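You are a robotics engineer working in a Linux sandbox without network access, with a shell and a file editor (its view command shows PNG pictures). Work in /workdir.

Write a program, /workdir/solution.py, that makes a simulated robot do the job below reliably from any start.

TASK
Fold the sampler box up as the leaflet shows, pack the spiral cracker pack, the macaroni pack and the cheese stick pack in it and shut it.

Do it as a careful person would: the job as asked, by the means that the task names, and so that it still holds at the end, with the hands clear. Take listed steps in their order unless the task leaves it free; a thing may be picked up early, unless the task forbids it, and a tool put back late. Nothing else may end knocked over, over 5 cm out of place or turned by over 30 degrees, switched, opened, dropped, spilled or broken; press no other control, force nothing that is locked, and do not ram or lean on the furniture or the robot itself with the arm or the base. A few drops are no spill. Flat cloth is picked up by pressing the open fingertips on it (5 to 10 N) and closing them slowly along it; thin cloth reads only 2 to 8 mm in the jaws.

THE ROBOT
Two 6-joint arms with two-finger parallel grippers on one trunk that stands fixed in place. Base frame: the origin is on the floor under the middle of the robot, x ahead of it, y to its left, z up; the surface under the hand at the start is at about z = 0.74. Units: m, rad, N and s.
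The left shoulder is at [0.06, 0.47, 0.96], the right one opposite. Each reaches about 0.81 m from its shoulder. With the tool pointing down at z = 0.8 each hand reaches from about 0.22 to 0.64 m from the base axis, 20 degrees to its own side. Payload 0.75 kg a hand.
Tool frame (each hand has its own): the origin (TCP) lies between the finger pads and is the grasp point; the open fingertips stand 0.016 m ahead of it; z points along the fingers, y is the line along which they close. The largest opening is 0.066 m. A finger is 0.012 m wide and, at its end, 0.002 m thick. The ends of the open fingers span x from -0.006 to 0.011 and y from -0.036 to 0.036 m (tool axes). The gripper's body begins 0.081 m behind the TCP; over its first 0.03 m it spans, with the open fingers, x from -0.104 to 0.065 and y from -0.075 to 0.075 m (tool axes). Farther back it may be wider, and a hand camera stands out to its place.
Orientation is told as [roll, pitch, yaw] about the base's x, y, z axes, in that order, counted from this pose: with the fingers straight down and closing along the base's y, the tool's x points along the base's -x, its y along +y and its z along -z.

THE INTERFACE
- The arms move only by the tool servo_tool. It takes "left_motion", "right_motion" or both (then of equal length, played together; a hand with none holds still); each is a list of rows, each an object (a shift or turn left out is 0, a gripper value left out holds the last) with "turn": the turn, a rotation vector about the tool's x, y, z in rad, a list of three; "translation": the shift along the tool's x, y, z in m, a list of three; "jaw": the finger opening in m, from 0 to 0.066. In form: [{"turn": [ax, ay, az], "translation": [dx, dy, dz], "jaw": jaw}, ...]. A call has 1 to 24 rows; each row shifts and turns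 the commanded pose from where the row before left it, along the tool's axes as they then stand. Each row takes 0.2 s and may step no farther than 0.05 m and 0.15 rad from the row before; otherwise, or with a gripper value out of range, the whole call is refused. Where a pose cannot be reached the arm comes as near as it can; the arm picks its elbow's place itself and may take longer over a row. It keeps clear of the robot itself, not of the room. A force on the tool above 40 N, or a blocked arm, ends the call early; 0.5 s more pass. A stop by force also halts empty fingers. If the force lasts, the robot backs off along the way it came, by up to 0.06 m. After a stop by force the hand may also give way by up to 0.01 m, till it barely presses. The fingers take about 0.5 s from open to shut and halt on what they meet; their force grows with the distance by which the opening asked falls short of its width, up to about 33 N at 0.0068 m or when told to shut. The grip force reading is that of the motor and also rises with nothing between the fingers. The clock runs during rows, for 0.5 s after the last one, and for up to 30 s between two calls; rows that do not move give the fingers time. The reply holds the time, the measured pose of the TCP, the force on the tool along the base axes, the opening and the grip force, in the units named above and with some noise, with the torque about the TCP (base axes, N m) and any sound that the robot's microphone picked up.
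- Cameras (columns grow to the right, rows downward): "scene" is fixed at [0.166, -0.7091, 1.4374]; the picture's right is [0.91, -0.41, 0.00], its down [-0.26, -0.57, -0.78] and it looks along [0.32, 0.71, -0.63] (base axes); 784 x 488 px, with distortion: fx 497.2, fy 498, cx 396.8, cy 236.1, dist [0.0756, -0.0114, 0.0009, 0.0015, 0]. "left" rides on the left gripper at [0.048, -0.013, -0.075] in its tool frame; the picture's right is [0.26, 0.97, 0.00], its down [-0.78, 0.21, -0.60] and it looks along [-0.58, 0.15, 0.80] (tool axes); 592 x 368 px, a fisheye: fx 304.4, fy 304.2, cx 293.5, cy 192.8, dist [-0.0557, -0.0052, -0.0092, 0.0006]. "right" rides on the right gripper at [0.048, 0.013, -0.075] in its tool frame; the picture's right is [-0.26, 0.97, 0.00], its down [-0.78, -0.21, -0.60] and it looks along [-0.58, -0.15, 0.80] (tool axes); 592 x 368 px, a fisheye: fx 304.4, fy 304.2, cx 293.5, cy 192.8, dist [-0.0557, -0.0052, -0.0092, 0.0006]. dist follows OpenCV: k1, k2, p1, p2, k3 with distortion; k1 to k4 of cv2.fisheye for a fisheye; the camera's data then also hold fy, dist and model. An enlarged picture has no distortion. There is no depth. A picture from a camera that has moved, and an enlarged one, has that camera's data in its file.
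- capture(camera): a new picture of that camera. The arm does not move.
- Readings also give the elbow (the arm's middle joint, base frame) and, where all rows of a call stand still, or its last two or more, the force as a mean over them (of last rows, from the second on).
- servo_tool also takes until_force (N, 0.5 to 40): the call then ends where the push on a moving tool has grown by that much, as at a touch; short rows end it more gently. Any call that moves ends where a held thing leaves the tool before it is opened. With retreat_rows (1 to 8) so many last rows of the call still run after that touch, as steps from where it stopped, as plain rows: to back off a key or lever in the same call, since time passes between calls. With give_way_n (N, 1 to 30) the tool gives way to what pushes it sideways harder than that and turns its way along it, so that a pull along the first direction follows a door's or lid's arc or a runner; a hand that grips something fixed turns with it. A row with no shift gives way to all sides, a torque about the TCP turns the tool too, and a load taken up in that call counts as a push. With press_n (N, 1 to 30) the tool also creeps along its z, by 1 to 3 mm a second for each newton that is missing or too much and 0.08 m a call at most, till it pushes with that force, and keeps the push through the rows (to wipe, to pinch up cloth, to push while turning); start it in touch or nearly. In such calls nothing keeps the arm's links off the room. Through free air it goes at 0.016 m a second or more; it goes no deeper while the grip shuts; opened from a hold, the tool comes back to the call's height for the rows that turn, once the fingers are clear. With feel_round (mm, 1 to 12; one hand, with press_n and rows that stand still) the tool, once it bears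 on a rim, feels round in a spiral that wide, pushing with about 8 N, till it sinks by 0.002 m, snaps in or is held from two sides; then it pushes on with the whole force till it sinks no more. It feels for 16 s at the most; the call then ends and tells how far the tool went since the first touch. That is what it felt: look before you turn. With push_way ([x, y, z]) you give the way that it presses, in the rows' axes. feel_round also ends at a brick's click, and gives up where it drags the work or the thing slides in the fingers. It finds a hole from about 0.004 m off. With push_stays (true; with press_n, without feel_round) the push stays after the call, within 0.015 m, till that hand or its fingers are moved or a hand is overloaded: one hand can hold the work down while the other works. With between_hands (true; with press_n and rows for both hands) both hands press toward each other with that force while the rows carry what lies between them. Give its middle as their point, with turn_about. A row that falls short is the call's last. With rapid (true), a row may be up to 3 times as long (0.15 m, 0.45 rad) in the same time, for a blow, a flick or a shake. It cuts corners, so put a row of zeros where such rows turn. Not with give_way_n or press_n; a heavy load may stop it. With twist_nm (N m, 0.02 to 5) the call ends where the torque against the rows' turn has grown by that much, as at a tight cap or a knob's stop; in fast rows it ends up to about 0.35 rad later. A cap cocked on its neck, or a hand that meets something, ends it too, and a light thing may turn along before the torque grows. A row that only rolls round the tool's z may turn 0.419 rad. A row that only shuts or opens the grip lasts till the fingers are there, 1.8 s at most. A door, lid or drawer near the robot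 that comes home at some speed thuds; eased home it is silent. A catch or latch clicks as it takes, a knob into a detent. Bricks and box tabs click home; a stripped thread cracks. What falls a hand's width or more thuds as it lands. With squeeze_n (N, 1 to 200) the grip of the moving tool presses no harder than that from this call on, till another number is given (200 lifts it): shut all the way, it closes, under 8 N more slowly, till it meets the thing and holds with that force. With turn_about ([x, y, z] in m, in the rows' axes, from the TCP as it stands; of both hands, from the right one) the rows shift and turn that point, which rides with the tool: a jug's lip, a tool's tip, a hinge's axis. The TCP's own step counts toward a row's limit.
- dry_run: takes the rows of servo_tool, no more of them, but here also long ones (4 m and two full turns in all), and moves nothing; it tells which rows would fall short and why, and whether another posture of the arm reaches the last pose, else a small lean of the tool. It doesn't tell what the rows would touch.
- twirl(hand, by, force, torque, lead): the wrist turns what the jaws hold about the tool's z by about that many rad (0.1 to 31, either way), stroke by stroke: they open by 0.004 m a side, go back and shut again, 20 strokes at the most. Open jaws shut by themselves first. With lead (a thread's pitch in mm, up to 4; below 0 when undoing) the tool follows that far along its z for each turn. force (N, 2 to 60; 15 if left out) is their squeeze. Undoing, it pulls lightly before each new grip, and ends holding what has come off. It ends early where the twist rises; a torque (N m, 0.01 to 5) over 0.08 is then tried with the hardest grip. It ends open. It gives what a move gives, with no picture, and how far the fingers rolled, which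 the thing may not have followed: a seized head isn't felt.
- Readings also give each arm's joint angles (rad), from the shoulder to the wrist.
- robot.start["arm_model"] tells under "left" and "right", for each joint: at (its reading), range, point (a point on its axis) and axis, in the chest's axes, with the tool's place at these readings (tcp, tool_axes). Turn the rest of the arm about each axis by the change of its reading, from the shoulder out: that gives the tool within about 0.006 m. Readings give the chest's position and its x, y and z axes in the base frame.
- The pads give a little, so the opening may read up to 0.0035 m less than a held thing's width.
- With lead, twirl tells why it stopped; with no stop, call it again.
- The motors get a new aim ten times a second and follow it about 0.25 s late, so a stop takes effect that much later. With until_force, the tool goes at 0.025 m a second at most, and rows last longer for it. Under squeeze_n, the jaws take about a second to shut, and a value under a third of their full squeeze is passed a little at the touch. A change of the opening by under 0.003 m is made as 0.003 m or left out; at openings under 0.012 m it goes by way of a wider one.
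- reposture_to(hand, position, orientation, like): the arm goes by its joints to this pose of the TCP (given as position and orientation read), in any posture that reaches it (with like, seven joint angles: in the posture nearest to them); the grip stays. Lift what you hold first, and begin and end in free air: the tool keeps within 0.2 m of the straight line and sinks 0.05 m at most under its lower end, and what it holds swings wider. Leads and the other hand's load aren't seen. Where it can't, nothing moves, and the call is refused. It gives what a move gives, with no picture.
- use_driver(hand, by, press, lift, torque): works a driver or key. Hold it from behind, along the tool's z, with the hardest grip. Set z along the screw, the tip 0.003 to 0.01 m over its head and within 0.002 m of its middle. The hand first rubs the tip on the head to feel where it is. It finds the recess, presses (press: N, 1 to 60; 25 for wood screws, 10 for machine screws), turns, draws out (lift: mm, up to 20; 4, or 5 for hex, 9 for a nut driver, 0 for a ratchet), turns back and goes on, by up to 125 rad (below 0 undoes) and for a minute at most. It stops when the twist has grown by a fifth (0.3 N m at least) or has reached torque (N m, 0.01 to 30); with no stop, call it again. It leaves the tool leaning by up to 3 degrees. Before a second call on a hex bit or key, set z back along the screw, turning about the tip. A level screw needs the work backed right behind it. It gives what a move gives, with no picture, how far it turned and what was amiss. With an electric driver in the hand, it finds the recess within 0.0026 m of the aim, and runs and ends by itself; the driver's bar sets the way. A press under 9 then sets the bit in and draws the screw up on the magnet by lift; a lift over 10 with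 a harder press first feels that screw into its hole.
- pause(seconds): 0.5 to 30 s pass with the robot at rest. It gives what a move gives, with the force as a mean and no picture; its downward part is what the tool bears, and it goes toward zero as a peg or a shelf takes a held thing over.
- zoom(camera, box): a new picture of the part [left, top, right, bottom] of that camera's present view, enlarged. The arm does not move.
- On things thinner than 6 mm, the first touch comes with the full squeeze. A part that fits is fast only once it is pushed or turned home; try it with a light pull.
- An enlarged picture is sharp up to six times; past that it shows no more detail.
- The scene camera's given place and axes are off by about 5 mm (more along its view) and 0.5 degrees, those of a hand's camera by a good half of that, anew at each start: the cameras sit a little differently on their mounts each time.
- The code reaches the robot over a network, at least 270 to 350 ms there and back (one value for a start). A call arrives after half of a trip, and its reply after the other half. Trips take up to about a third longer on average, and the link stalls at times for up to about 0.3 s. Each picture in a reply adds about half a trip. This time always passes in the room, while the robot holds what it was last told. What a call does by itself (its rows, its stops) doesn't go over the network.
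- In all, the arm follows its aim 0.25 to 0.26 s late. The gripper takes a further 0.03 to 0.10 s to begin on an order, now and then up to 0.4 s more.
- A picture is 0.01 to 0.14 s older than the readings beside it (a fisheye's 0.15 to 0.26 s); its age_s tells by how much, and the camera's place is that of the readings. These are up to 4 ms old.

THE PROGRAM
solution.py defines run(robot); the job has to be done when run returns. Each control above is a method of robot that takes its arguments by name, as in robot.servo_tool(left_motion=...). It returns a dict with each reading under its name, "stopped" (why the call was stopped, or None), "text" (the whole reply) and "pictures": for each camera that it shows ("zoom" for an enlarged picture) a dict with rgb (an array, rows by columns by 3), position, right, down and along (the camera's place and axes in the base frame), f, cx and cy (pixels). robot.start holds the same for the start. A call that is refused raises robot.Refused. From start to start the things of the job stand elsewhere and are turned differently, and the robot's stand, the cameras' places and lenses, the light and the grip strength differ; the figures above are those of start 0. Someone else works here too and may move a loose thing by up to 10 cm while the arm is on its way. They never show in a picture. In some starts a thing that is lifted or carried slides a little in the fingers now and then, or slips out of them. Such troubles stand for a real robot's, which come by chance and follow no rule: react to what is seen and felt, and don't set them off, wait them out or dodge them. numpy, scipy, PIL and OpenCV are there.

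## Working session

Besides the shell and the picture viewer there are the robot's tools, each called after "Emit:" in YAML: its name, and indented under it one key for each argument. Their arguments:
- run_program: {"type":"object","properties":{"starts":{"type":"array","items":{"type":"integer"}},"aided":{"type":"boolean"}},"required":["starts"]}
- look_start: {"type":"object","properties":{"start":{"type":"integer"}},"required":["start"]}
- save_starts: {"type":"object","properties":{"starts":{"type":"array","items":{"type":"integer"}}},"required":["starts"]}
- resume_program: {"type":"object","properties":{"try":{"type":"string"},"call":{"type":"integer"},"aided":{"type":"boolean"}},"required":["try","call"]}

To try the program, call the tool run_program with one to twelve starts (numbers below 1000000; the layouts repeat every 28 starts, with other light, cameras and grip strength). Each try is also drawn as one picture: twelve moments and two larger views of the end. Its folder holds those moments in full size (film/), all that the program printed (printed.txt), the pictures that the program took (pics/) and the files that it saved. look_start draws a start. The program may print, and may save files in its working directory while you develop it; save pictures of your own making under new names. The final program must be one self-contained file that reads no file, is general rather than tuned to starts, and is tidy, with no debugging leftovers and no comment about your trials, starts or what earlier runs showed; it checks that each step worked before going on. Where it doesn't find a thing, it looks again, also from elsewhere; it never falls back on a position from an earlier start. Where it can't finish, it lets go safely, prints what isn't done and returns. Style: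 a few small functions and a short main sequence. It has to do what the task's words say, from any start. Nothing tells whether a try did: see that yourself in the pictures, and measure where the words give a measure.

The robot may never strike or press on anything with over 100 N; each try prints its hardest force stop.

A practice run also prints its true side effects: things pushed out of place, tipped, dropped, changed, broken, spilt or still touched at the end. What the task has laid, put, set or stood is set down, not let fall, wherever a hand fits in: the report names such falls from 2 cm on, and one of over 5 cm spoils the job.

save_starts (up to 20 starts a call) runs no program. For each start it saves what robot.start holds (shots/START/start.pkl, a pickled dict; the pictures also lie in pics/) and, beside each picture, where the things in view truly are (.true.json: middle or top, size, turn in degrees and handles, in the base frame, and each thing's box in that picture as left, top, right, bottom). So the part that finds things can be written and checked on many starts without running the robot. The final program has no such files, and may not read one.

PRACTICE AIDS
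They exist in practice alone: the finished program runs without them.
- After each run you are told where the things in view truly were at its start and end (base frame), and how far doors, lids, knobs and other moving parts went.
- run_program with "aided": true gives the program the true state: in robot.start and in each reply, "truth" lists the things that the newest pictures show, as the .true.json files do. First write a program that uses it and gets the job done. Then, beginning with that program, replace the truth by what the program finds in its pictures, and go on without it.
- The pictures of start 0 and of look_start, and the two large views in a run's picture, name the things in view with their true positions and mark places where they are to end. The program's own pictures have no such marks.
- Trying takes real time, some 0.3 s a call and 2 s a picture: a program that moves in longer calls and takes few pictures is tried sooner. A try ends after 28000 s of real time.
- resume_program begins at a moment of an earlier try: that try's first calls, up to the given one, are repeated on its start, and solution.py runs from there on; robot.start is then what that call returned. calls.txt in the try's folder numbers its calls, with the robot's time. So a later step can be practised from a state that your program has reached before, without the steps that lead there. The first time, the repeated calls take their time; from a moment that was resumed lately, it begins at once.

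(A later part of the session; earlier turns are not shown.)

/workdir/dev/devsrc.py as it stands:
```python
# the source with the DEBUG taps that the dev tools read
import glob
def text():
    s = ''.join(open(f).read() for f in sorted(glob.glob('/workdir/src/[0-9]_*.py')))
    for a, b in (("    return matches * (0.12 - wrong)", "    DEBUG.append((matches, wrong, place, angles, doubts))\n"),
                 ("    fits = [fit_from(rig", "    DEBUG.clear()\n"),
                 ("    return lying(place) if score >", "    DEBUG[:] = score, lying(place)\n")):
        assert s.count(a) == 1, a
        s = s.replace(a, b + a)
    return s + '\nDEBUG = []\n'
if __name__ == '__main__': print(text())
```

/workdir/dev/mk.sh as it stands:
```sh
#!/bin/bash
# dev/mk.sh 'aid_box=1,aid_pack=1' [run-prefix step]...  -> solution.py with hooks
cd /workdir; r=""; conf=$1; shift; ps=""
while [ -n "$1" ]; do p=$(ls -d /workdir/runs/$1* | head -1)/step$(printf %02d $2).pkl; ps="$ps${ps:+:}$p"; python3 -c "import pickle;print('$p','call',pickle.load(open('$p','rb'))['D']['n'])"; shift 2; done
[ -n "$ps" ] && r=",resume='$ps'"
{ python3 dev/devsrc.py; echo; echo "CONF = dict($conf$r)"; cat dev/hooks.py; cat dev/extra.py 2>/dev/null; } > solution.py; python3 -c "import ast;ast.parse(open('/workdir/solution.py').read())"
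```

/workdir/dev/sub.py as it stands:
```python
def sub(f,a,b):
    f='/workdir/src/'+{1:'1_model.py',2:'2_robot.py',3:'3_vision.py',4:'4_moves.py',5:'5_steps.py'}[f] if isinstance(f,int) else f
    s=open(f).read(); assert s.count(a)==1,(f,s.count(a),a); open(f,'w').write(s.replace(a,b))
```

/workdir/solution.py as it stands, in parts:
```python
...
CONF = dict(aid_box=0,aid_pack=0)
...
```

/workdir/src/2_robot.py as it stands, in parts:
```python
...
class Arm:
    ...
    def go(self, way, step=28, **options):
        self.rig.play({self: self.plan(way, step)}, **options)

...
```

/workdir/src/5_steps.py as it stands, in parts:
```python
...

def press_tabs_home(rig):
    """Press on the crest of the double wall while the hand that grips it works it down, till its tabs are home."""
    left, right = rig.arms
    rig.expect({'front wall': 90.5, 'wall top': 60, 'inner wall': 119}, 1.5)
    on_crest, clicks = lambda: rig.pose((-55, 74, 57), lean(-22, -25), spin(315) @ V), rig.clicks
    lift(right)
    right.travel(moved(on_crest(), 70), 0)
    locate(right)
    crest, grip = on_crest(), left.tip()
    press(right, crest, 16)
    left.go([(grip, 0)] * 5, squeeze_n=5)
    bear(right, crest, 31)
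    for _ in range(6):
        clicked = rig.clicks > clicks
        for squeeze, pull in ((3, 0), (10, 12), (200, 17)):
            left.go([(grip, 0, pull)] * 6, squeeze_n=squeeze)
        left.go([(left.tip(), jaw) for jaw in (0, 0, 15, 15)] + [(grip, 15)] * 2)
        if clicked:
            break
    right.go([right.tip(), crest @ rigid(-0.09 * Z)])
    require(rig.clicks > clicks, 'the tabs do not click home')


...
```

View /workdir/pics/m.png

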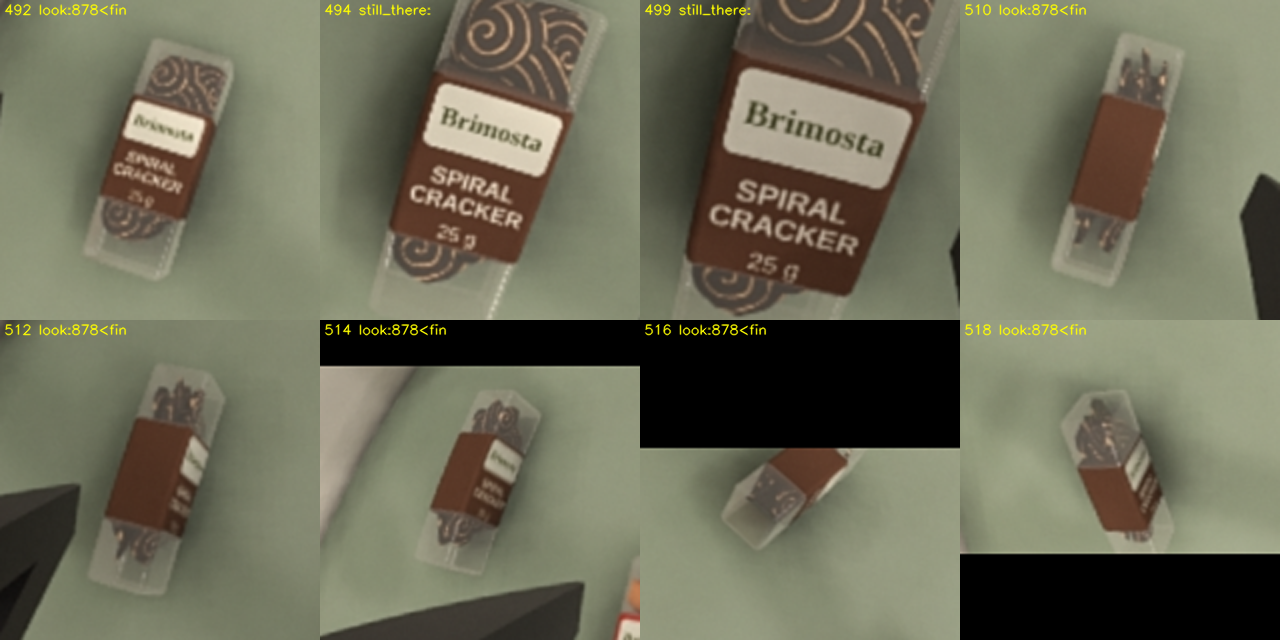

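```bash
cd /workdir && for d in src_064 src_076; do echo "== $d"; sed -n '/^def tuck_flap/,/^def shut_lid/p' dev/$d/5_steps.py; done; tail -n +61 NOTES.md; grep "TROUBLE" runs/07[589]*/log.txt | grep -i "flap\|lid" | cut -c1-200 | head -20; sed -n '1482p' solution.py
```

```text
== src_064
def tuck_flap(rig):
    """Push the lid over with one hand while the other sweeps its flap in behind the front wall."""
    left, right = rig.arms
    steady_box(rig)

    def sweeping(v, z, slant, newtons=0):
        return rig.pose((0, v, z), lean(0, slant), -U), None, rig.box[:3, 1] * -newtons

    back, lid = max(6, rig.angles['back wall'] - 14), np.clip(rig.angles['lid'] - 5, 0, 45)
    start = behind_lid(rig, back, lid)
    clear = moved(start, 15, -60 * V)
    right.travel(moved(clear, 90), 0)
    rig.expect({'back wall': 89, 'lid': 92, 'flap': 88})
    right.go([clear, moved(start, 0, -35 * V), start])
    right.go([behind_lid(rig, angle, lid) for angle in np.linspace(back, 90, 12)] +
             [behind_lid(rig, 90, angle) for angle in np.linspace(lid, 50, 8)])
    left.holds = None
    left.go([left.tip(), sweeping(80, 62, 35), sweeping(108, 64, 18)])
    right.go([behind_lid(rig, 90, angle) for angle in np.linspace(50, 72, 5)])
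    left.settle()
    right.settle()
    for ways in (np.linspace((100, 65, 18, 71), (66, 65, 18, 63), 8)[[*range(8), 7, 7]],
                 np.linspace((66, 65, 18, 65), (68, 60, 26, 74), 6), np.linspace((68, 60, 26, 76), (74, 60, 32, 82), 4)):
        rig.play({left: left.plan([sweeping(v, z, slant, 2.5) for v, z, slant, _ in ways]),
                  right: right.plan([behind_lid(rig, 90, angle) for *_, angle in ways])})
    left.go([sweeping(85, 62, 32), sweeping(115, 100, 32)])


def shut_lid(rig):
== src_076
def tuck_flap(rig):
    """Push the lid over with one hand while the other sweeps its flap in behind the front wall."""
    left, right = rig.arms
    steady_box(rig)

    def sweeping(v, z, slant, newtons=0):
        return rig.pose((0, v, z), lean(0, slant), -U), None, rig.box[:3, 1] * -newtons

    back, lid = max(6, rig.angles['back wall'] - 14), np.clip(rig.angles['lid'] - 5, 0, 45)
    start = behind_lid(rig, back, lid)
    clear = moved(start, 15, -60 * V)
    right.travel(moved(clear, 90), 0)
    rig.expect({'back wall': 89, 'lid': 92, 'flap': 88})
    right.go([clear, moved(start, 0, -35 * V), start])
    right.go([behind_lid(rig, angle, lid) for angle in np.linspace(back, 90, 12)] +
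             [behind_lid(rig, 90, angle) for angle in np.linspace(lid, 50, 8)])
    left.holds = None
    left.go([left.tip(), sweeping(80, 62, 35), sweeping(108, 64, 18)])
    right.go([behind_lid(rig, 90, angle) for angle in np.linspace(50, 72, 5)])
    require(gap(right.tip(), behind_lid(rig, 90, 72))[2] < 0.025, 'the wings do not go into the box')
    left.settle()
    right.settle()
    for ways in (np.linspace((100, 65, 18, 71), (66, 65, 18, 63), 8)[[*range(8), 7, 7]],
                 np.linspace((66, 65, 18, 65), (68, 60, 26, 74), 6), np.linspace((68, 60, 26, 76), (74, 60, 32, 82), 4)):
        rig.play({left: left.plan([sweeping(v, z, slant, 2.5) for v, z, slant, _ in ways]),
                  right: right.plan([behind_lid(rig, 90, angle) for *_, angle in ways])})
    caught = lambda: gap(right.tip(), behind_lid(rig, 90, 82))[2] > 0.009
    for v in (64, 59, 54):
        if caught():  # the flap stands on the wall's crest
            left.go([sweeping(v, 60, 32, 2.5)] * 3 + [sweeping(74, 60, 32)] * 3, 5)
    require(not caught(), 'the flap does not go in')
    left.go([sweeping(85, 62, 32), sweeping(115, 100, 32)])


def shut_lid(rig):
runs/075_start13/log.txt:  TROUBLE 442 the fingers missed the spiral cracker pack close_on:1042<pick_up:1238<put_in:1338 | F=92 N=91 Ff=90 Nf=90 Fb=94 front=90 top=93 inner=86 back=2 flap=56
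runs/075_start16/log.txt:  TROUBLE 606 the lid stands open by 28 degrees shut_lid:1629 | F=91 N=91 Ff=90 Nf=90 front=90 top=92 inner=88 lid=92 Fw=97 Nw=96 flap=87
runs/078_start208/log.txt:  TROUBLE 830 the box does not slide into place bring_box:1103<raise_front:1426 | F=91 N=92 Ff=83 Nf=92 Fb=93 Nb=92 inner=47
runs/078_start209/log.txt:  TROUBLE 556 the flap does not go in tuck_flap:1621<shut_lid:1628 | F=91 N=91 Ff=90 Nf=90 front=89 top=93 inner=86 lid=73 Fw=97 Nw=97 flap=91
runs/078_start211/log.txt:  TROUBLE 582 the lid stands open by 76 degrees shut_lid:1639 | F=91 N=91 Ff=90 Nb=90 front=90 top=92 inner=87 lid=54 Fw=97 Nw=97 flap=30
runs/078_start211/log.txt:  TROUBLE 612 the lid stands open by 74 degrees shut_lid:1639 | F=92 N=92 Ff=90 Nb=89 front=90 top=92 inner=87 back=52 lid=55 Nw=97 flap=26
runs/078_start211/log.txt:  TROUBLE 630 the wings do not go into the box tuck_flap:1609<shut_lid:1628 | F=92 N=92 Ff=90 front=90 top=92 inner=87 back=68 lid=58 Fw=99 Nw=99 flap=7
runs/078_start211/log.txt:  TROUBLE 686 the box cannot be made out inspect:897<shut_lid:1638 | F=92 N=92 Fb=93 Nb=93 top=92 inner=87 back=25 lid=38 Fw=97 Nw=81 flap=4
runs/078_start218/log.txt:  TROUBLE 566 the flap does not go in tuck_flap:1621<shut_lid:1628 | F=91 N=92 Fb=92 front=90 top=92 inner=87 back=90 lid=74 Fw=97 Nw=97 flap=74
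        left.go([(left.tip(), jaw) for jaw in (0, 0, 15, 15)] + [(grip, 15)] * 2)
```

```bash
cd /workdir && for s in 239 236; do grep "press_tabs_home\|roll_inner_wall:15[12]" runs/084_start$s/moves.txt | grep -v "settle\|travel\|locate" | sed 's/F=9. N=9. //; s/[FN][fb]=[89]. //g; s/<roll_inner_wall//; s/press_tabs_home/pth/' | cut -c1-150 | head -36; done
```

```text
372 roll_inner_wall:1511<lock_front l[49 67 45] e[4 -2 5] F[-4 4 4] w36.2 g0 | F=92 front=91 top=16 inner=92 (392,32,-0.1) 
373 roll_inner_wall:1513<lock_front l[51 74 30] e[6 -5 10] F[-5 4 9] w12.7 g26 | F=92 front=91 top=33 inner=132 (392,32,-0.1) 
374 roll_inner_wall:1516<lock_front l[51 75 29] e[-0 1 -1] F[-8 7 8] w10.9 g20 | F=92 front=91 top=43 inner=128 (392,32,-0.1) 
375 roll_inner_wall:1516<lock_front l[51 76 28] e[0 2 -1] F[-8 7 7] w8.3 g33 | F=92 front=91 top=54 inner=124 (392,32,-0.3) 
376 lift:1002<pth r[-0 -116 92] e[1 -1 -3] F[-0 0 -4] w43.7 g0 | front=91 top=57 inner=122 back=-1 (392,32,-0.1) 
379 press:1025<pth r[-54 71 61] e[1 -3 -3] F[0 0 3] w0.0 g0 | front=91 top=58 inner=122 back=-1 (393,31,-0.3) 
383 pth:1476 l[50 75 28] e[0 -1 -0] F[-9 7 3] w8.7 g7 | front=90 top=60 inner=119 back=-1 (393,31,-0.5) 
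384 bear:1014<pth r[-54 72 55] e[1 -2 -2] F[-3 -9 34] w0.0 g0 | front=90 top=69 inner=111 back=-1 (393,31,-0.5) 
385 pth:1481 l[52 75 27] e[2 -1 -1] F[0 0 4] w9.3 g5 | front=90 top=70 inner=109 back=-1 (393,31,-0.7) 
386 pth:1481 l[49 76 16] e[-1 0 -12] F[5 -6 11] w9.0 g8 | front=90 top=71 inner=109 back=-1 (394,31,-0.5) 
387 pth:1481 l[50 76 17] e[-0 0 -11] F[7 -7 19] w8.3 g33 | front=90 top=71 inner=109 back=-1 (394,32,-0.4) 
  STOP 388 pth:1482 stopped in row 3 (right hand): the force on the tool passed its limit at 40 N (the readings are from after the stop); the commande
388 pth:1482 l[49 76 17] e[0 0 0] F[3 -2 3] w8.3 g33 | front=90 top=71 inner=109 back=-1 (394,32,-0.6) 
389 roll_inner_wall:1524<lock_front l[48 93 83] e[-1 2 -4] F[8 -6 -1] w65.7 g0 | front=88 top=50 inner=75 (394,33,0.5) 
  TROUBLE 389 stopped in row 3 (right hand): the force on the tool passed its limit at 40 N (the readings are from after the stop); the commanded pose
406 roll_inner_wall:1511<lock_front l[46 70 37] e[1 2 -3] F[-5 6 3] w36.4 g1 | F=92 front=84 top=43 inner=82 (391,28,1.6) 
407 roll_inner_wall:1513<lock_front l[48 78 23] e[3 -0 3] F[-4 5 4] w8.3 g21 | F=92 front=90 top=60 inner=120 (391,28,1.6) 
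408 roll_inner_wall:1516<lock_front l[49 79 22] e[0 0 -1] F[-6 5 10] w8.3 g21 | F=92 front=90 top=60 inner=119 (391,28,1.6) 
409 lift:1002<pth r[2 -111 93] e[3 1 -2] F[-0 0 -3] w43.9 g0 | front=90 top=60 inner=119 (391,28,1.7) 
412 press:1025<pth r[-53 74 65] e[2 0 1] F[1 1 2] w0.0 g0 | front=90 top=60 inner=119 (391,28,1.6) 
414 pth:1476 l[51 78 22] e[0 0 -0] F[0 -1 1] w8.3 g21 | front=90 top=61 inner=118 (391,28,1.5) 
415 bear:1014<pth r[-55 75 56] e[0 1 -1] F[-3 -5 34] w0.0 g0 | front=90 top=62 inner=117 back=-1 (392,28,1.4) 
416 pth:1481 l[51 78 22] e[1 0 -0] F[0 -0 -2] w8.4 g21 | front=90 top=65 inner=115 (392,28,1.4) 
417 pth:1481 l[49 78 9] e[-1 1 -14] F[0 -1 18] w9.0 g9 | front=90 top=94 inner=86 (392,28,1.7) : click, click stops so far: 1
418 pth:1481 l[49 78 8] e[-1 1 -14] F[1 -1 18] w8.3 g32 | front=90 top=94 inner=86 (392,29,1.7) 
419 pth:1482 l[48 78 15] e[-2 0 -7] F[8 -7 -3] w15.3 g0 | front=90 top=94 inner=86 (392,29,1.7) 
420 pth:1481 l[46 79 15] e[-4 1 -8] F[4 -4 -1] w9.2 g5 | front=90 top=95 inner=86 (392,29,1.9) 
421 pth:1481 l[46 79 7] e[-5 2 -15] F[0 -2 12] w9.0 g9 | front=90 top=95 inner=86 (392,29,1.9) 
422 pth:1481 l[46 79 8] e[-4 2 -14] F[5 -5 20] w8.3 g33 | front=90 top=95 inner=86 (392,29,2.1) 
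423 pth:1482 l[49 77 16] e[-2 -0 -7] F[6 -6 -3] w15.3 g0 | front=90 top=95 inner=86 (392,29,1.9) 
424 pth:1485 r[-84 37 132] e[2 -1 -2] F[4 6 -2] w0.0 g0 | front=90 top=94 inner=86 (393,30,1.7) 
426 roll_inner_wall:1527<lock_front l[50 79 81] e[0 2 -6] F[-0 -1 -2] w40.4 g0 | front=90 top=94 inner=86 (393,30,1.7) 
316 roll_inner_wall:1511<lock_front l[48 66 43] e[3 -2 4] F[-5 3 5] w37.1 g0 | F=92 front=91 top=15 inner=98 (390,36,0.2) 
317 roll_inner_wall:1513<lock_front l[50 76 27] e[5 -2 7] F[-5 4 8] w11.3 g27 | F=92 front=91 top=41 inner=130 (390,36,0.2) 
318 roll_inner_wall:1516<lock_front l[50 76 27] e[-0 0 -1] F[-6 6 8] w8.6 g30 | F=92 front=91 top=53 inner=124 (390,36,0.2) 
319 lift:1002<pth r[-3 -112 90] e[0 1 -5] F[-0 0 -4] w44.1 g0 | front=91 top=57 inner=122 back=-1 (391,35,-0.0) 
322 press:1025<pth r[-56 74 61] e[-1 -0 -3] F[-1 1 2] w0.0 g26 | front=90 top=58 inner=121 back=-1 (392,35,-0.0) 
328 pth:1476 l[54 77 26] e[1 -0 -0] F[-7 6 3] w8.6 g7 | front=90 top=60 inner=119 back=-1 (392,34,-0.0) 
329 bear:1014<pth r[-54 73 55] e[1 -1 -2] F[1 1 30] w0.0 g25 | front=90 top=67 inner=113 (392,34,-0.0) 
330 pth:1481 l[54 76 25] e[1 -1 -1] F[-3 2 2] w9.0 g4 | front=90 top=69 inner=111 (392,34,-0.0) 
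331 pth:1481 l[52 76 18] e[-1 -1 -8] F[2 -4 15] w9.0 g10 | front=90 top=71 inner=110 (392,34,-0.0) 
332 pth:1481 l[52 76 18] e[-1 -1 -8] F[6 -7 22] w8.2 g33 | front=90 top=71 inner=109 (392,34,-0.0) 
333 pth:1482 l[53 77 20] e[0 0 -6] F[8 -7 -3] w15.2 g0 | front=90 top=70 inner=108 (392,34,-0.0) 
334 pth:1481 l[53 76 21] e[-0 -1 -5] F[8 -7 -1] w9.7 g4 | front=90 top=70 inner=109 (392,35,0.2) 
335 pth:1481 l[51 77 18] e[-2 -0 -8] F[3 -3 15] w9.7 g9 | front=90 top=70 inner=109 (392,35,0.2) 
336 pth:1481 l[51 77 17] e[-2 0 -9] F[2 -2 23] w8.2 g33 | front=90 top=70 inner=110 (392,34,0.2) 
337 pth:1482 l[53 77 21] e[0 -0 -5] F[8 -7 -2] w15.2 g0 | front=90 top=70 inner=108 (392,34,0.2) 
338 pth:1481 l[53 77 22] e[-0 0 -4] F[3 -3 -1] w9.7 g4 | front=90 top=70 inner=109 (393,35,0.7) 
339 pth:1481 l[52 77 17] e[-1 1 -9] F[3 -3 15] w9.7 g10 | front=90 top=70 inner=109 (393,35,0.7) 
340 pth:1481 l[52 77 17] e[-1 0 -9] F[6 -6 22] w8.2 g33 | front=90 top=70 inner=110 (392,35,0.9) 
341 pth:1482 l[52 77 20] e[-1 -0 -6] F[-1 1 -4] w15.2 g0 | front=90 top=70 inner=108 (392,35,0.9) 
342 pth:1481 l[52 76 22] e[-1 -1 -4] F[-4 3 -1] w9.7 g11 | front=90 top=70 inner=109 (392,35,0.7) 
343 pth:1481 l[52 77 19] e[-2 -0 -7] F[6 -5 17] w9.7 g11 | front=90 top=70 inner=109 (392,35,0.7) 
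344 pth:1481 l[52 76 19] e[-1 -0 -7] F[7 -5 24] w8.2 g31 | front=90 top=70 inner=110 (392,35,0.7) 
345 pth:1482 l[53 78 22] e[-0 1 -4] F[-1 2 -2] w15.2 g0 | front=90 top=70 inner=109 (392,35,0.7) 
346 pth:1481 l[53 77 24] e[-0 -0 -2] F[-2 2 -1] w9.7 g4 | front=90 top=70 inner=109 (392,35,0.9) 
347 pth:1481 l[52 77 18] e[-1 -0 -7] F[5 -5 15] w9.7 g10 | front=90 top=70 inner=109 (392,35,0.7) 
348 pth:1481 l[51 77 18] e[-2 0 -8] F[6 -5 23] w8.2 g33 | front=90 top=70 inner=110 (392,35,0.7) 
349 pth:1482 l[52 76 22] e[-1 -1 -4] F[1 -2 -2] w15.2 g0 | front=90 top=72 inner=107 (392,35,0.7) 
350 pth:1481 l[53 76 23] e[-0 -0 -3] F[-2 2 -1] w9.7 g4 | front=90 top=72 inner=107 (392,35,0.7) 
351 pth:1481 l[53 77 20] e[0 0 -6] F[4 -4 18] w8.6 g17 | front=90 top=90 inner=90 (392,35,0.6) : click, click
352 pth:1481 l[53 77 20] e[0 -0 -6] F[1 -1 24] w8.6 g17 | front=90 top=94 inner=87 (392,35,0.6) 
353 pth:1482 l[52 78 20] e[-1 1 -6] F[8 -6 -3] w14.8 g0 | front=90 top=94 inner=86 (392,34,0.4) 
354 pth:1485 r[-84 41 136] e[2 3 3] F[3 7 -2] w0.0 g26 | front=90 top=93 inner=86 (392,35,0.4) 
356 roll_inner_wall:1527<lock_front l[53 75 85] e[1 -3 -6] F[-0 0 -3] w40.6 g0 | front=90 top=93 inner=86 (392,35,0.4) 
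```

```bash
cd /workdir && cp -r src dev/src_084 && cat dev/sub.py && python3 - <<'E'
import sys; sys.path.insert(0,'dev')
from sub import sub
sub(5,'''    stages = [(108, 64, 18, 72, 66), (83, 65, 18, 66, 66), (66, 65, 18, 66, 66), (66, 64, 18, 70, 10),
              (66, 62, 20, 74, 66), (68, 61, 24, 78, 10), (74, 60, 32, 82, 66)]  # v, z, slant, lid angle, jaw
''','''    stages = [(108, 64, 18, 72, 66), (83, 65, 18, 66, 66), (64, 65, 18, 66, 66), (64, 56, 20, 70, 10),
              (65, 49, 25, 74, 66), (65, 49, 30, 78, 10), (73, 57, 34, 82, 66)]  # v, z, slant, lid angle, jaw
''')
sub(5,"left.go([at_flap(rig, 85, 62, 32), at_flap(rig, 115, 100, 32)])","left.go([at_flap(rig, 82, 65, 34), at_flap(rig, 115, 100, 34)])")
E
cat > dev/extra.py <<'E'
at_flap_ = at_flap
def at_flap(rig, v, z, slant): return at_flap_(rig, v + CONF.get('dv', 0), z + CONF.get('dz', 0), slant)
E
cat > dev/tk.sh <<'E'
#!/bin/bash
cd /workdir; for d in $(ls -dt runs/* | head -${1:-1} | tac); do echo $d; grep "tuck_flap\|TROUBLE\|END\|^[0-9]* shut_lid" $d/moves.txt | grep -v "MOVED\|settle" | sed -E 's/ [FN][fbw]?=9[0-9]//g; s/ [FN][fb]=89//g; s/ (front|top|inner)=[89][0-9]//g; s/ ?(tuck_flap|shut_lid):[0-9]+(<[a-z_]+)?//; s/ g[0-9]+//g; s/ r\[[^]]*\] e\[[-0-9]+ [-0-9]+ ([-0-9]+)\] F\[[^]]*\] w[0-9.]+/ rz\1/' | cut -c1-150; done
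E
chmod +x dev/tk.sh; dev/mk.sh 'aid_box=0,aid_pack=0,stop=1' 084_start239 17
```

```text
def sub(f,a,b):
    f='/workdir/src/'+{1:'1_model.py',2:'2_robot.py',3:'3_vision.py',4:'4_moves.py',5:'5_steps.py'}[f] if isinstance(f,int) else f
    s=open(f).read(); assert s.count(a)==1,(f,s.count(a),a); open(f,'w').write(s.replace(a,b))
/workdir/runs/084_start239/step17.pkl call 653
```

Emit:
resume_program:
  try: "runs/084_start239"
  call: 653
  aided: true

```text
start 239: the program ran to its end; ended at 1561 s after 27 calls; force stops 1, the hardest at 40 N; side effects: none; picture: runs/085_start239/film.png
truly, at the start (base frame, m): sampler box middle [0.47, 0.006, 0.741], turned 163.0 degrees; spiral cracker pack middle [0.634, 0.306, 0.754], turned 145.0 degrees; sampler box inside top [0.469, 0.004, 0.743], turned 163.0 degrees; macaroni pack middle [0.409, 0.263, 0.754], turned -73.0 degrees; cheese stick pack middle [0.499, -0.454, 0.754], turned -21.0 degrees; sampler box lid middle [0.41, -0.195, 0.741], turned to 0.0 degrees (shut 90.0, open 0.0); sampler box right lid wing middle [0.312, -0.169, 0.741], turned to 0.0 degrees (shut 90.0, open 0.0); sampler box right front ear middle [0.393, 0.141, 0.741], turned to -0.0 degrees (shut 90.0, open 0.0); sampler box back wall middle [0.439, -0.097, 0.741], turned to -0.0 degrees (shut 90.0, open 0.0); sampler box lid flap middle [0.382, -0.288, 0.741], turned to 0.0 degrees (shut 90.0, open 0.0); sampler box right back ear middle [0.332, -0.065, 0.741], turned to 0.0 degrees (shut 90.0, open 0.0); sampler box left lid wing middle [0.506, -0.227, 0.741], turned to 0.0 degrees (shut 90.0, open 0.0); sampler box inner wall middle [0.517, 0.163, 0.741], turned to -0.0 degrees (shut 90.0, open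 0.0); sampler box wall top middle [0.509, 0.136, 0.741], turned to -0.0 degrees (shut 90.0, open 0.0); sampler box front wall middle [0.5, 0.108, 0.741], turned to -0.0 degrees (shut 90.0, open 0.0); sampler box right side middle [0.362, 0.038, 0.741], turned to 0.0 degrees (shut 90.0, open 0.0)
truly, at the end (base frame, m): sampler box middle [0.416, 0.034, 0.741], turned 179.0 degrees; sampler box inside top [0.416, 0.032, 0.743], turned 179.0 degrees; sampler box wall top middle [0.418, 0.112, 0.792], turned to 92.3 degrees (shut 90.0, open 0.0); sampler box front wall middle [0.418, 0.115, 0.767], turned to 89.5 degrees (shut 90.0, open 0.0); sampler box lid flap middle [0.417, 0.104, 0.774], turned to 88.0 degrees (shut 90.0, open 0.0); sampler box inner wall middle [0.418, 0.108, 0.767], turned to 86.9 degrees (shut 90.0, open 0.0)
truly, parts that move: sampler box lid turns from 90 (shut) to 0 (open) degrees: 0 at the start, -1.4 to 91.5 on the way, 91.5 at the end; sampler box right lid wing turns from 90 (shut) to 0 (open) degrees: 0 at the start, 0 to 172 on the way, 96.6 at the end; sampler box right front ear turns from 90 (shut) to 0 (open) degrees: -0 at the start, -75.4 to 157.2 on the way, 89.6 at the end; sampler box back wall turns from 90 (shut) to 0 (open) degrees: -0 at the start, -5 to 90.6 on the way, 87.5 at the end; sampler box lid flap turns from 90 (shut) to 0 (open) degrees: 0 at the start, 0 to 114.2 on the way, 88 at the end; sampler box right back ear turns from 90 (shut) to 0 (open) degrees: 0 at the start, -75.4 to 158.6 on the way, 89.5 at the end; sampler box left lid wing turns from 90 (shut) to 0 (open) degrees: 0 at the start, 0 to 172 on the way, 96.7 at the end; sampler box inner wall turns from 90 (shut) to 0 (open) degrees: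 -0 at the start, -0 to 132.5 on the way, 86.9 at the end
done
```

```bash
cd /workdir && dev/tk.sh
```

```text
runs/085_start239
665 l[1 84 65] e[1 1 -0] F[-3 7 0] w66.0 rz-3 | lid=71 flap=82 (416,41,0.3) 
666 l[2 68 62] e[2 4 -3] F[-5 7 -1] w66.0 rz-1 | lid=69 flap=103 (417,40,0.3) 
667 l[0 64 54] e[0 0 -2] F[1 1 2] w9.5 rz3 | lid=70 flap=107 (420,39,0.3) 
668 l[-2 62 48] e[-2 -3 -1] F[2 -1 5] w65.8 rz7 | lid=71 flap=113 (421,39,-0.5) 
669 l[-1 61 50] e[-1 -4 1] F[4 -2 -3] w10.3 rz3 | lid=80 flap=114 (421,38,-1.0) 
670 l[-2 70 56] e[-2 -3 -1] F[5 -2 -2] w66.0 rz3 | lid=83 flap=92 (418,34,-1.2) 
671 l[-1 114 100] e[-1 -1 0] F[5 -2 -3] w66.0 | lid=83 flap=92 (418,34,-1.2) 
672 rz1 | lid=91 flap=88 (418,34,-1.2) 
END @680 t=1561 real=910 flap=88 (418,34,-1.0)
```

```bash
cd /workdir && dev/mk.sh 'aid_box=0,aid_pack=0,stop=1,dz=6,dv=5' 084_start239 17
```

```text
/workdir/runs/084_start239/step17.pkl call 653
```

Emit:
resume_program:
  try: "runs/084_start239"
  call: 653
  aided: true

```text
start 239: the program ran to its end; ended at 1561 s after 27 calls; force stops 0; side effects: none; picture: runs/086_start239/film.png
truly, at the start (base frame, m): sampler box middle [0.47, 0.006, 0.741], turned 163.0 degrees; spiral cracker pack middle [0.634, 0.306, 0.754], turned 145.0 degrees; sampler box inside top [0.469, 0.004, 0.743], turned 163.0 degrees; macaroni pack middle [0.409, 0.263, 0.754], turned -73.0 degrees; cheese stick pack middle [0.499, -0.454, 0.754], turned -21.0 degrees; sampler box lid middle [0.41, -0.195, 0.741], turned to 0.0 degrees (shut 90.0, open 0.0); sampler box right lid wing middle [0.312, -0.169, 0.741], turned to 0.0 degrees (shut 90.0, open 0.0); sampler box right front ear middle [0.393, 0.141, 0.741], turned to -0.0 degrees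 (shut 90.0, open 0.0); sampler box back wall middle [0.439, -0.097, 0.741], turned to -0.0 degrees (shut 90.0, open 0.0); sampler box lid flap middle [0.382, -0.288, 0.741], turned to 0.0 degrees (shut 90.0, open 0.0); sampler box right back ear middle [0.332, -0.065, 0.741], turned to 0.0 degrees (shut 90.0, open 0.0); sampler box left lid wing middle [0.506, -0.227, 0.741], turned to 0.0 degrees (shut 90.0, open 0.0); sampler box inner wall middle [0.517, 0.163, 0.741], turned to -0.0 degrees (shut 90.0, open 0.0); sampler box wall top middle [0.509, 0.136, 0.741], turned to -0.0 degrees (shut 90.0, open 0.0); sampler box front wall middle [0.5, 0.108, 0.741], turned to -0.0 degrees (shut 90.0, open 0.0); sampler box right side middle [0.362, 0.038, 0.741], turned to 0.0 degrees (shut 90.0, open 0.0)
truly, at the end (base frame, m): sampler box inside top [0.416, 0.027, 0.743], turned 179.0 degrees; sampler box wall top middle [0.417, 0.107, 0.792], turned to 92.4 degrees (shut 90.0, open 0.0); sampler box front wall middle [0.417, 0.111, 0.767], turned to 89.5 degrees (shut 90.0, open 0.0); sampler box inner wall middle [0.417, 0.104, 0.767], turned to 86.8 degrees (shut 90.0, open 0.0); sampler box lid flap middle [0.417, 0.099, 0.771], turned to 87.0 degrees (shut 90.0, open 0.0)
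truly, parts that move: sampler box lid turns from 90 (shut) to 0 (open) degrees: 0 at the start, -0.9 to 92.7 on the way, 92.7 at the end; sampler box right lid wing turns from 90 (shut) to 0 (open) degrees: 0 at the start, 0 to 97 on the way, 96.6 at the end; sampler box right front ear turns from 90 (shut) to 0 (open) degrees: -0 at the start, -0 to -0 on the way, -0 at the end; sampler box back wall turns from 90 (shut) to 0 (open) degrees: -0 at the start, -0 to 90.6 on the way, 87.6 at the end; sampler box lid flap turns from 90 (shut) to 0 (open) degrees: 0 at the start, 0 to 106 on the way, 87 at the end; sampler box right back ear turns from 90 (shut) to 0 (open) degrees: 0 at the start, 0 to 93.8 on the way, 89.5 at the end; sampler box left lid wing turns from 90 (shut) to 0 (open) degrees: 0 at the start, 0 to 97.1 on the way, 96.8 at the end; sampler box inner wall turns from 90 (shut) to 0 (open) degrees: -0 at the start, -0 to 86.8 on the way, 86.8 at the end
done
```

```bash
cd /workdir && dev/mk.sh 'aid_box=0,aid_pack=0,stop=1,dz=-5,dv=-5' 084_start239 17
```

```text
/workdir/runs/084_start239/step17.pkl call 653
```

Emit:
resume_program:
  try: "runs/084_start239"
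  call: 653
  aided: true

```text
start 239: the program ran to its end; ended at 1563 s after 30 calls; force stops 0; side effects: none; picture: runs/087_start239/film.png
truly, at the start (base frame, m): sampler box middle [0.47, 0.006, 0.741], turned 163.0 degrees; spiral cracker pack middle [0.634, 0.306, 0.754], turned 145.0 degrees; sampler box inside top [0.469, 0.004, 0.743], turned 163.0 degrees; macaroni pack middle [0.409, 0.263, 0.754], turned -73.0 degrees; cheese stick pack middle [0.499, -0.454, 0.754], turned -21.0 degrees; sampler box lid middle [0.41, -0.195, 0.741], turned to 0.0 degrees (shut 90.0, open 0.0); sampler box right lid wing middle [0.312, -0.169, 0.741], turned to 0.0 degrees (shut 90.0, open 0.0); sampler box right front ear middle [0.393, 0.141, 0.741], turned to -0.0 degrees (shut 90.0, open 0.0); sampler box back wall middle [0.439, -0.097, 0.741], turned to -0.0 degrees (shut 90.0, open 0.0); sampler box lid flap middle [0.382, -0.288, 0.741], turned to 0.0 degrees (shut 90.0, open 0.0); sampler box right back ear middle [0.332, -0.065, 0.741], turned to 0.0 degrees (shut 90.0, open 0.0); sampler box left lid wing middle [0.506, -0.227, 0.741], turned to 0.0 degrees (shut 90.0, open 0.0); sampler box inner wall middle [0.517, 0.163, 0.741], turned to -0.0 degrees (shut 90.0, open 0.0); sampler box wall top middle [0.509, 0.136, 0.741], turned to -0.0 degrees (shut 90.0, open 0.0); sampler box front wall middle [0.5, 0.108, 0.741], turned to -0.0 degrees (shut 90.0, open 0.0); sampler box right side middle [0.362, 0.038, 0.741], turned to 0.0 degrees (shut 90.0, open 0.0)
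truly, at the end (base frame, m): sampler box middle [0.41, 0.04, 0.741], turned 179.0 degrees; sampler box inside top [0.41, 0.038, 0.743], turned 179.0 degrees; sampler box wall top middle [0.411, 0.118, 0.792], turned to 92.6 degrees (shut 90.0, open 0.0); sampler box front wall middle [0.411, 0.121, 0.767], turned to 89.5 degrees (shut 90.0, open 0.0); sampler box inner wall middle [0.411, 0.114, 0.767], turned to 86.6 degrees (shut 90.0, open 0.0); sampler box lid flap middle [0.411, 0.11, 0.77], turned to 86.8 degrees (shut 90.0, open 0.0)
truly, parts that move: sampler box lid turns from 90 (shut) to 0 (open) degrees: 0 at the start, -0.9 to 92.9 on the way, 92.9 at the end; sampler box right lid wing turns from 90 (shut) to 0 (open) degrees: 0 at the start, 0 to 97 on the way, 96.7 at the end; sampler box right front ear turns from 90 (shut) to 0 (open) degrees: -0 at the start, -0 to -0 on the way, -0 at the end; sampler box back wall turns from 90 (shut) to 0 (open) degrees: -0 at the start, -0 to 90.6 on the way, 87.6 at the end; sampler box lid flap turns from 90 (shut) to 0 (open) degrees: 0 at the start, 0 to 124.7 on the way, 86.8 at the end; sampler box right back ear turns from 90 (shut) to 0 (open) degrees: 0 at the start, 0 to 93.8 on the way, 90.1 at the end; sampler box left lid wing turns from 90 (shut) to 0 (open) degrees: 0 at the start, 0 to 97.1 on the way, 96.5 at the end; sampler box inner wall turns from 90 (shut) to 0 (open) degrees: -0 at the start, -0 to 86.6 on the way, 86.6 at the end
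done
```

```bash
cd /workdir && dev/mk.sh 'aid_box=0,aid_pack=0,stop=1,dz=-5,dv=5' 084_start239 17
```

```text
/workdir/runs/084_start239/step17.pkl call 653
```

Emit:
resume_program:
  try: "runs/084_start239"
  call: 653
  aided: true

```text
start 239: the program ran to its end; ended at 1561 s after 27 calls; force stops 0; side effects: none; picture: runs/088_start239/film.png
truly, at the start (base frame, m): sampler box middle [0.47, 0.006, 0.741], turned 163.0 degrees; spiral cracker pack middle [0.634, 0.306, 0.754], turned 145.0 degrees; sampler box inside top [0.469, 0.004, 0.743], turned 163.0 degrees; macaroni pack middle [0.409, 0.263, 0.754], turned -73.0 degrees; cheese stick pack middle [0.499, -0.454, 0.754], turned -21.0 degrees; sampler box lid middle [0.41, -0.195, 0.741], turned to 0.0 degrees (shut 90.0, open 0.0); sampler box right lid wing middle [0.312, -0.169, 0.741], turned to 0.0 degrees (shut 90.0, open 0.0); sampler box right front ear middle [0.393, 0.141, 0.741], turned to -0.0 degrees (shut 90.0, open 0.0); sampler box back wall middle [0.439, -0.097, 0.741], turned to -0.0 degrees (shut 90.0, open 0.0); sampler box lid flap middle [0.382, -0.288, 0.741], turned to 0.0 degrees (shut 90.0, open 0.0); sampler box right back ear middle [0.332, -0.065, 0.741], turned to 0.0 degrees (shut 90.0, open 0.0); sampler box left lid wing middle [0.506, -0.227, 0.741], turned to 0.0 degrees (shut 90.0, open 0.0); sampler box inner wall middle [0.517, 0.163, 0.741], turned to -0.0 degrees (shut 90.0, open 0.0); sampler box wall top middle [0.509, 0.136, 0.741], turned to -0.0 degrees (shut 90.0, open 0.0); sampler box front wall middle [0.5, 0.108, 0.741], turned to -0.0 degrees (shut 90.0, open 0.0); sampler box right side middle [0.362, 0.038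, 0.741], turned to 0.0 degrees (shut 90.0, open 0.0)
truly, at the end (base frame, m): sampler box inside top [0.403, 0.04, 0.743], turned 179.0 degrees; sampler box wall top middle [0.405, 0.12, 0.792], turned to 92.3 degrees (shut 90.0, open 0.0); sampler box front wall middle [0.405, 0.123, 0.767], turned to 89.5 degrees (shut 90.0, open 0.0); sampler box inner wall middle [0.405, 0.116, 0.767], turned to 86.9 degrees (shut 90.0, open 0.0); sampler box lid flap middle [0.405, 0.112, 0.767], turned to 85.8 degrees (shut 90.0, open 0.0)
truly, parts that move: sampler box lid turns from 90 (shut) to 0 (open) degrees: 0 at the start, -0.9 to 94 on the way, 94 at the end; sampler box right lid wing turns from 90 (shut) to 0 (open) degrees: 0 at the start, 0 to 97 on the way, 96.4 at the end; sampler box right front ear turns from 90 (shut) to 0 (open) degrees: -0 at the start, -0 to -0 on the way, -0 at the end; sampler box back wall turns from 90 (shut) to 0 (open) degrees: -0 at the start, -0 to 90.6 on the way, 87.7 at the end; sampler box lid flap turns from 90 (shut) to 0 (open) degrees: 0 at the start, 0 to 115.7 on the way, 85.8 at the end; sampler box right back ear turns from 90 (shut) to 0 (open) degrees: 0 at the start, 0 to 93.8 on the way, 89.5 at the end; sampler box left lid wing turns from 90 (shut) to 0 (open) degrees: 0 at the start, 0 to 97.1 on the way, 96.6 at the end; sampler box inner wall turns from 90 (shut) to 0 (open) degrees: -0 at the start, -0 to 86.9 on the way, 86.9 at the end
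done
```

```bash
cd /workdir && dev/tk.sh 3
```

```text
runs/086_start239
662 l[0 87 71] e[0 -1 -0] F[-5 5 1] w66.0 rz-5 | back=87 lid=70 flap=81 (415,41,-0.2) 
663 l[2 72 69] e[2 3 -2] F[-5 6 -2] w66.0 rz-3 | back=86 lid=69 flap=101 (417,41,0.3) 
664 l[2 71 61] e[2 2 -1] F[3 1 1] w10.0 rz3 | back=88 lid=70 flap=104 (416,39,3.0) 
665 l[0 69 55] e[0 -1 0] F[2 2 8] w65.8 rz6 | back=91 lid=70 flap=106 (419,37,0.0) 
666 l[-2 66 56] e[-2 -4 1] F[5 -4 -2] w9.2 rz1 | back=86 lid=81 flap=92 (418,29,-0.5) 
667 l[-4 71 64] e[-4 -7 1] F[6 -3 -2] w66.0 rz1 | back=87 lid=85 flap=92 (418,29,-0.5) 
668 l[-1 119 107] e[-1 -1 1] F[5 -1 -3] w66.0 | back=87 lid=85 flap=92 (418,29,-0.5) 
669 rz0 | back=88 lid=91 flap=88 (418,29,-0.5) 
END @680 t=1561 real=45 flap=87 (418,29,-0.5)
runs/087_start239
665 l[3 80 59] e[3 2 -1] F[-5 7 0] w66.0 rz-1 | back=86 lid=69 flap=86 (417,41,0.1) 
666 l[2 63 58] e[2 4 -2] F[-5 7 -2] w66.0 rz2 | back=88 lid=65 flap=113 (417,41,0.1) 
667 l[2 60 51] e[2 1 0] F[1 2 0] w9.5 rz1 | back=89 lid=69 flap=119 (414,41,0.4) 
668 l[-0 58 44] e[-0 -2 0] F[1 0 -0] w65.8 rz2 | back=90 lid=72 flap=120 (415,39,-0.5) 
669 l[-0 57 44] e[-0 -3 0] F[4 -0 -4] w10.3 rz4 | back=91 lid=74 flap=125 (416,39,-0.7) 
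670 l[1 66 52] e[1 -2 0] F[5 -3 -4] w65.8 rz1 | back=87 lid=84 flap=117 (413,39,-0.6) 
671 l[1 108 97] e[1 -2 2] F[4 -1 -3] w65.8 | back=87 lid=84 flap=92 (412,40,-0.5) 
672 rz-0 | back=88 lid=92 flap=88 (412,40,-0.5) 
END @683 t=1563 real=51 flap=87 (412,40,-0.5)
runs/088_start239
662 l[-0 87 61] e[-0 -1 1] F[-5 5 1] w66.0 rz-6 | back=86 lid=71 flap=78 (415,41,-0.2) 
663 l[1 71 59] e[1 2 -1] F[-5 7 -2] w66.0 rz-1 | back=87 lid=69 flap=100 (416,40,-0.2) 
664 l[2 68 52] e[2 -1 1] F[2 1 1] w9.6 rz2 | back=89 lid=69 flap=107 (415,39,1.0) 
665 l[1 64 48] e[1 -6 4] F[3 0 8] w66.0 rz4 | back=88 lid=73 flap=112 (413,40,-0.5) 
666 l[-1 62 49] e[-1 -8 5] F[4 -4 1] w10.3 rz1 | back=86 lid=80 flap=116 (417,38,-1.7) 
667 l[-2 72 55] e[-2 -6 3] F[7 -3 -2] w65.8 rz3 | back=87 lid=83 flap=109 (406,42,-0.5) 
668 l[-1 117 97] e[-1 -3 2] F[4 -1 -4] w66.0 | back=87 lid=84 flap=92 (406,42,-0.7) 
669 rz1 | back=88 lid=92 flap=88 (406,42,-0.6) 
END @680 t=1561 real=42 flap=86 (405,41,-1.2)
```

```bash
cd /workdir && grep -H "left the tool" runs/*/moves.txt | grep "carry\|set_down" | cut -c1-110 | sed 's#runs/##; s#/moves.txt##'; echo; grep -H "slipped out" runs/*/log.txt | grep pack | cut -c1-110; echo; grep -h "in box" runs/08[14]_*/moves.txt | awk '{print $3,$4,$5,$6,$7,$8,$9,$10,$11,$12}' | sed 's/\[ */[/' | python3 -c "
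import sys,re,collections,numpy as np
D=collections.defaultdict(list)
for l in sys.stdin:
    n=l.split()[0]; v=[float(x) for x in re.findall(r'-?\d+\.?\d*',l)]
    D[n].append(v[:4])
for n,v in D.items():
    v=np.array(v); v[:,3]=(v[:,3]+90)%180-90; v=v[v[:,2]<10]; print(n,len(v),np.percentile(v,[0,5,50,95,100],axis=0).T.round(0).tolist())
"
```

```text
081_start229:  STOP 553 carry:1269<put_in stopped in row 3 (right hand): the held thing left th
084_start234:  STOP 502 carry:1270<put_in stopped in row 3 (left hand): the held thing left the
084_start237:  STOP 517 carry:1270<put_in stopped in row 3 (left hand): the held thing left the
084_start240:  STOP 542 carry:1270<put_in stopped in row 3 (right hand): the held thing left th
084_start240:  STOP 543 carry:1270<put_in stopped in row 1 (right hand): the held thing left th

runs/081_start229/log.txt:  TROUBLE 554 the cheese stick pack slipped out of the fingers carry:1270<put_in:135
runs/084_start234/log.txt:  TROUBLE 503 the spiral cracker pack slipped out of the fingers carry:1271<put_in:1
runs/084_start237/log.txt:  TROUBLE 518 the macaroni pack slipped out of the fingers carry:1271<put_in:1379 | 
runs/084_start240/log.txt:  TROUBLE 544 the cheese stick pack slipped out of the fingers carry:1271<put_in:137

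spiral 123 [[43.0, 47.0, 50.0, 53.0, 55.0], [-14.0, -13.0, -10.0, -6.0, -3.0], [3.0, 3.0, 3.0, 3.0, 3.0], [-3.0, -2.0, -1.0, 1.0, 5.0]]
macaro 69 [[-53.0, -52.0, -47.0, -43.0, -42.0], [-17.0, -15.0, -9.0, -6.0, -5.0], [3.0, 3.0, 3.0, 3.0, 3.0], [-7.0, -2.0, 0.0, 2.0, 3.0]]
cheese 22 [[-3.0, -2.0, 0.0, 3.0, 3.0], [-16.0, -15.0, -10.0, -6.0, -5.0], [3.0, 3.0, 3.0, 3.0, 3.0], [-2.0, -1.0, 0.0, 1.0, 1.0]]
```

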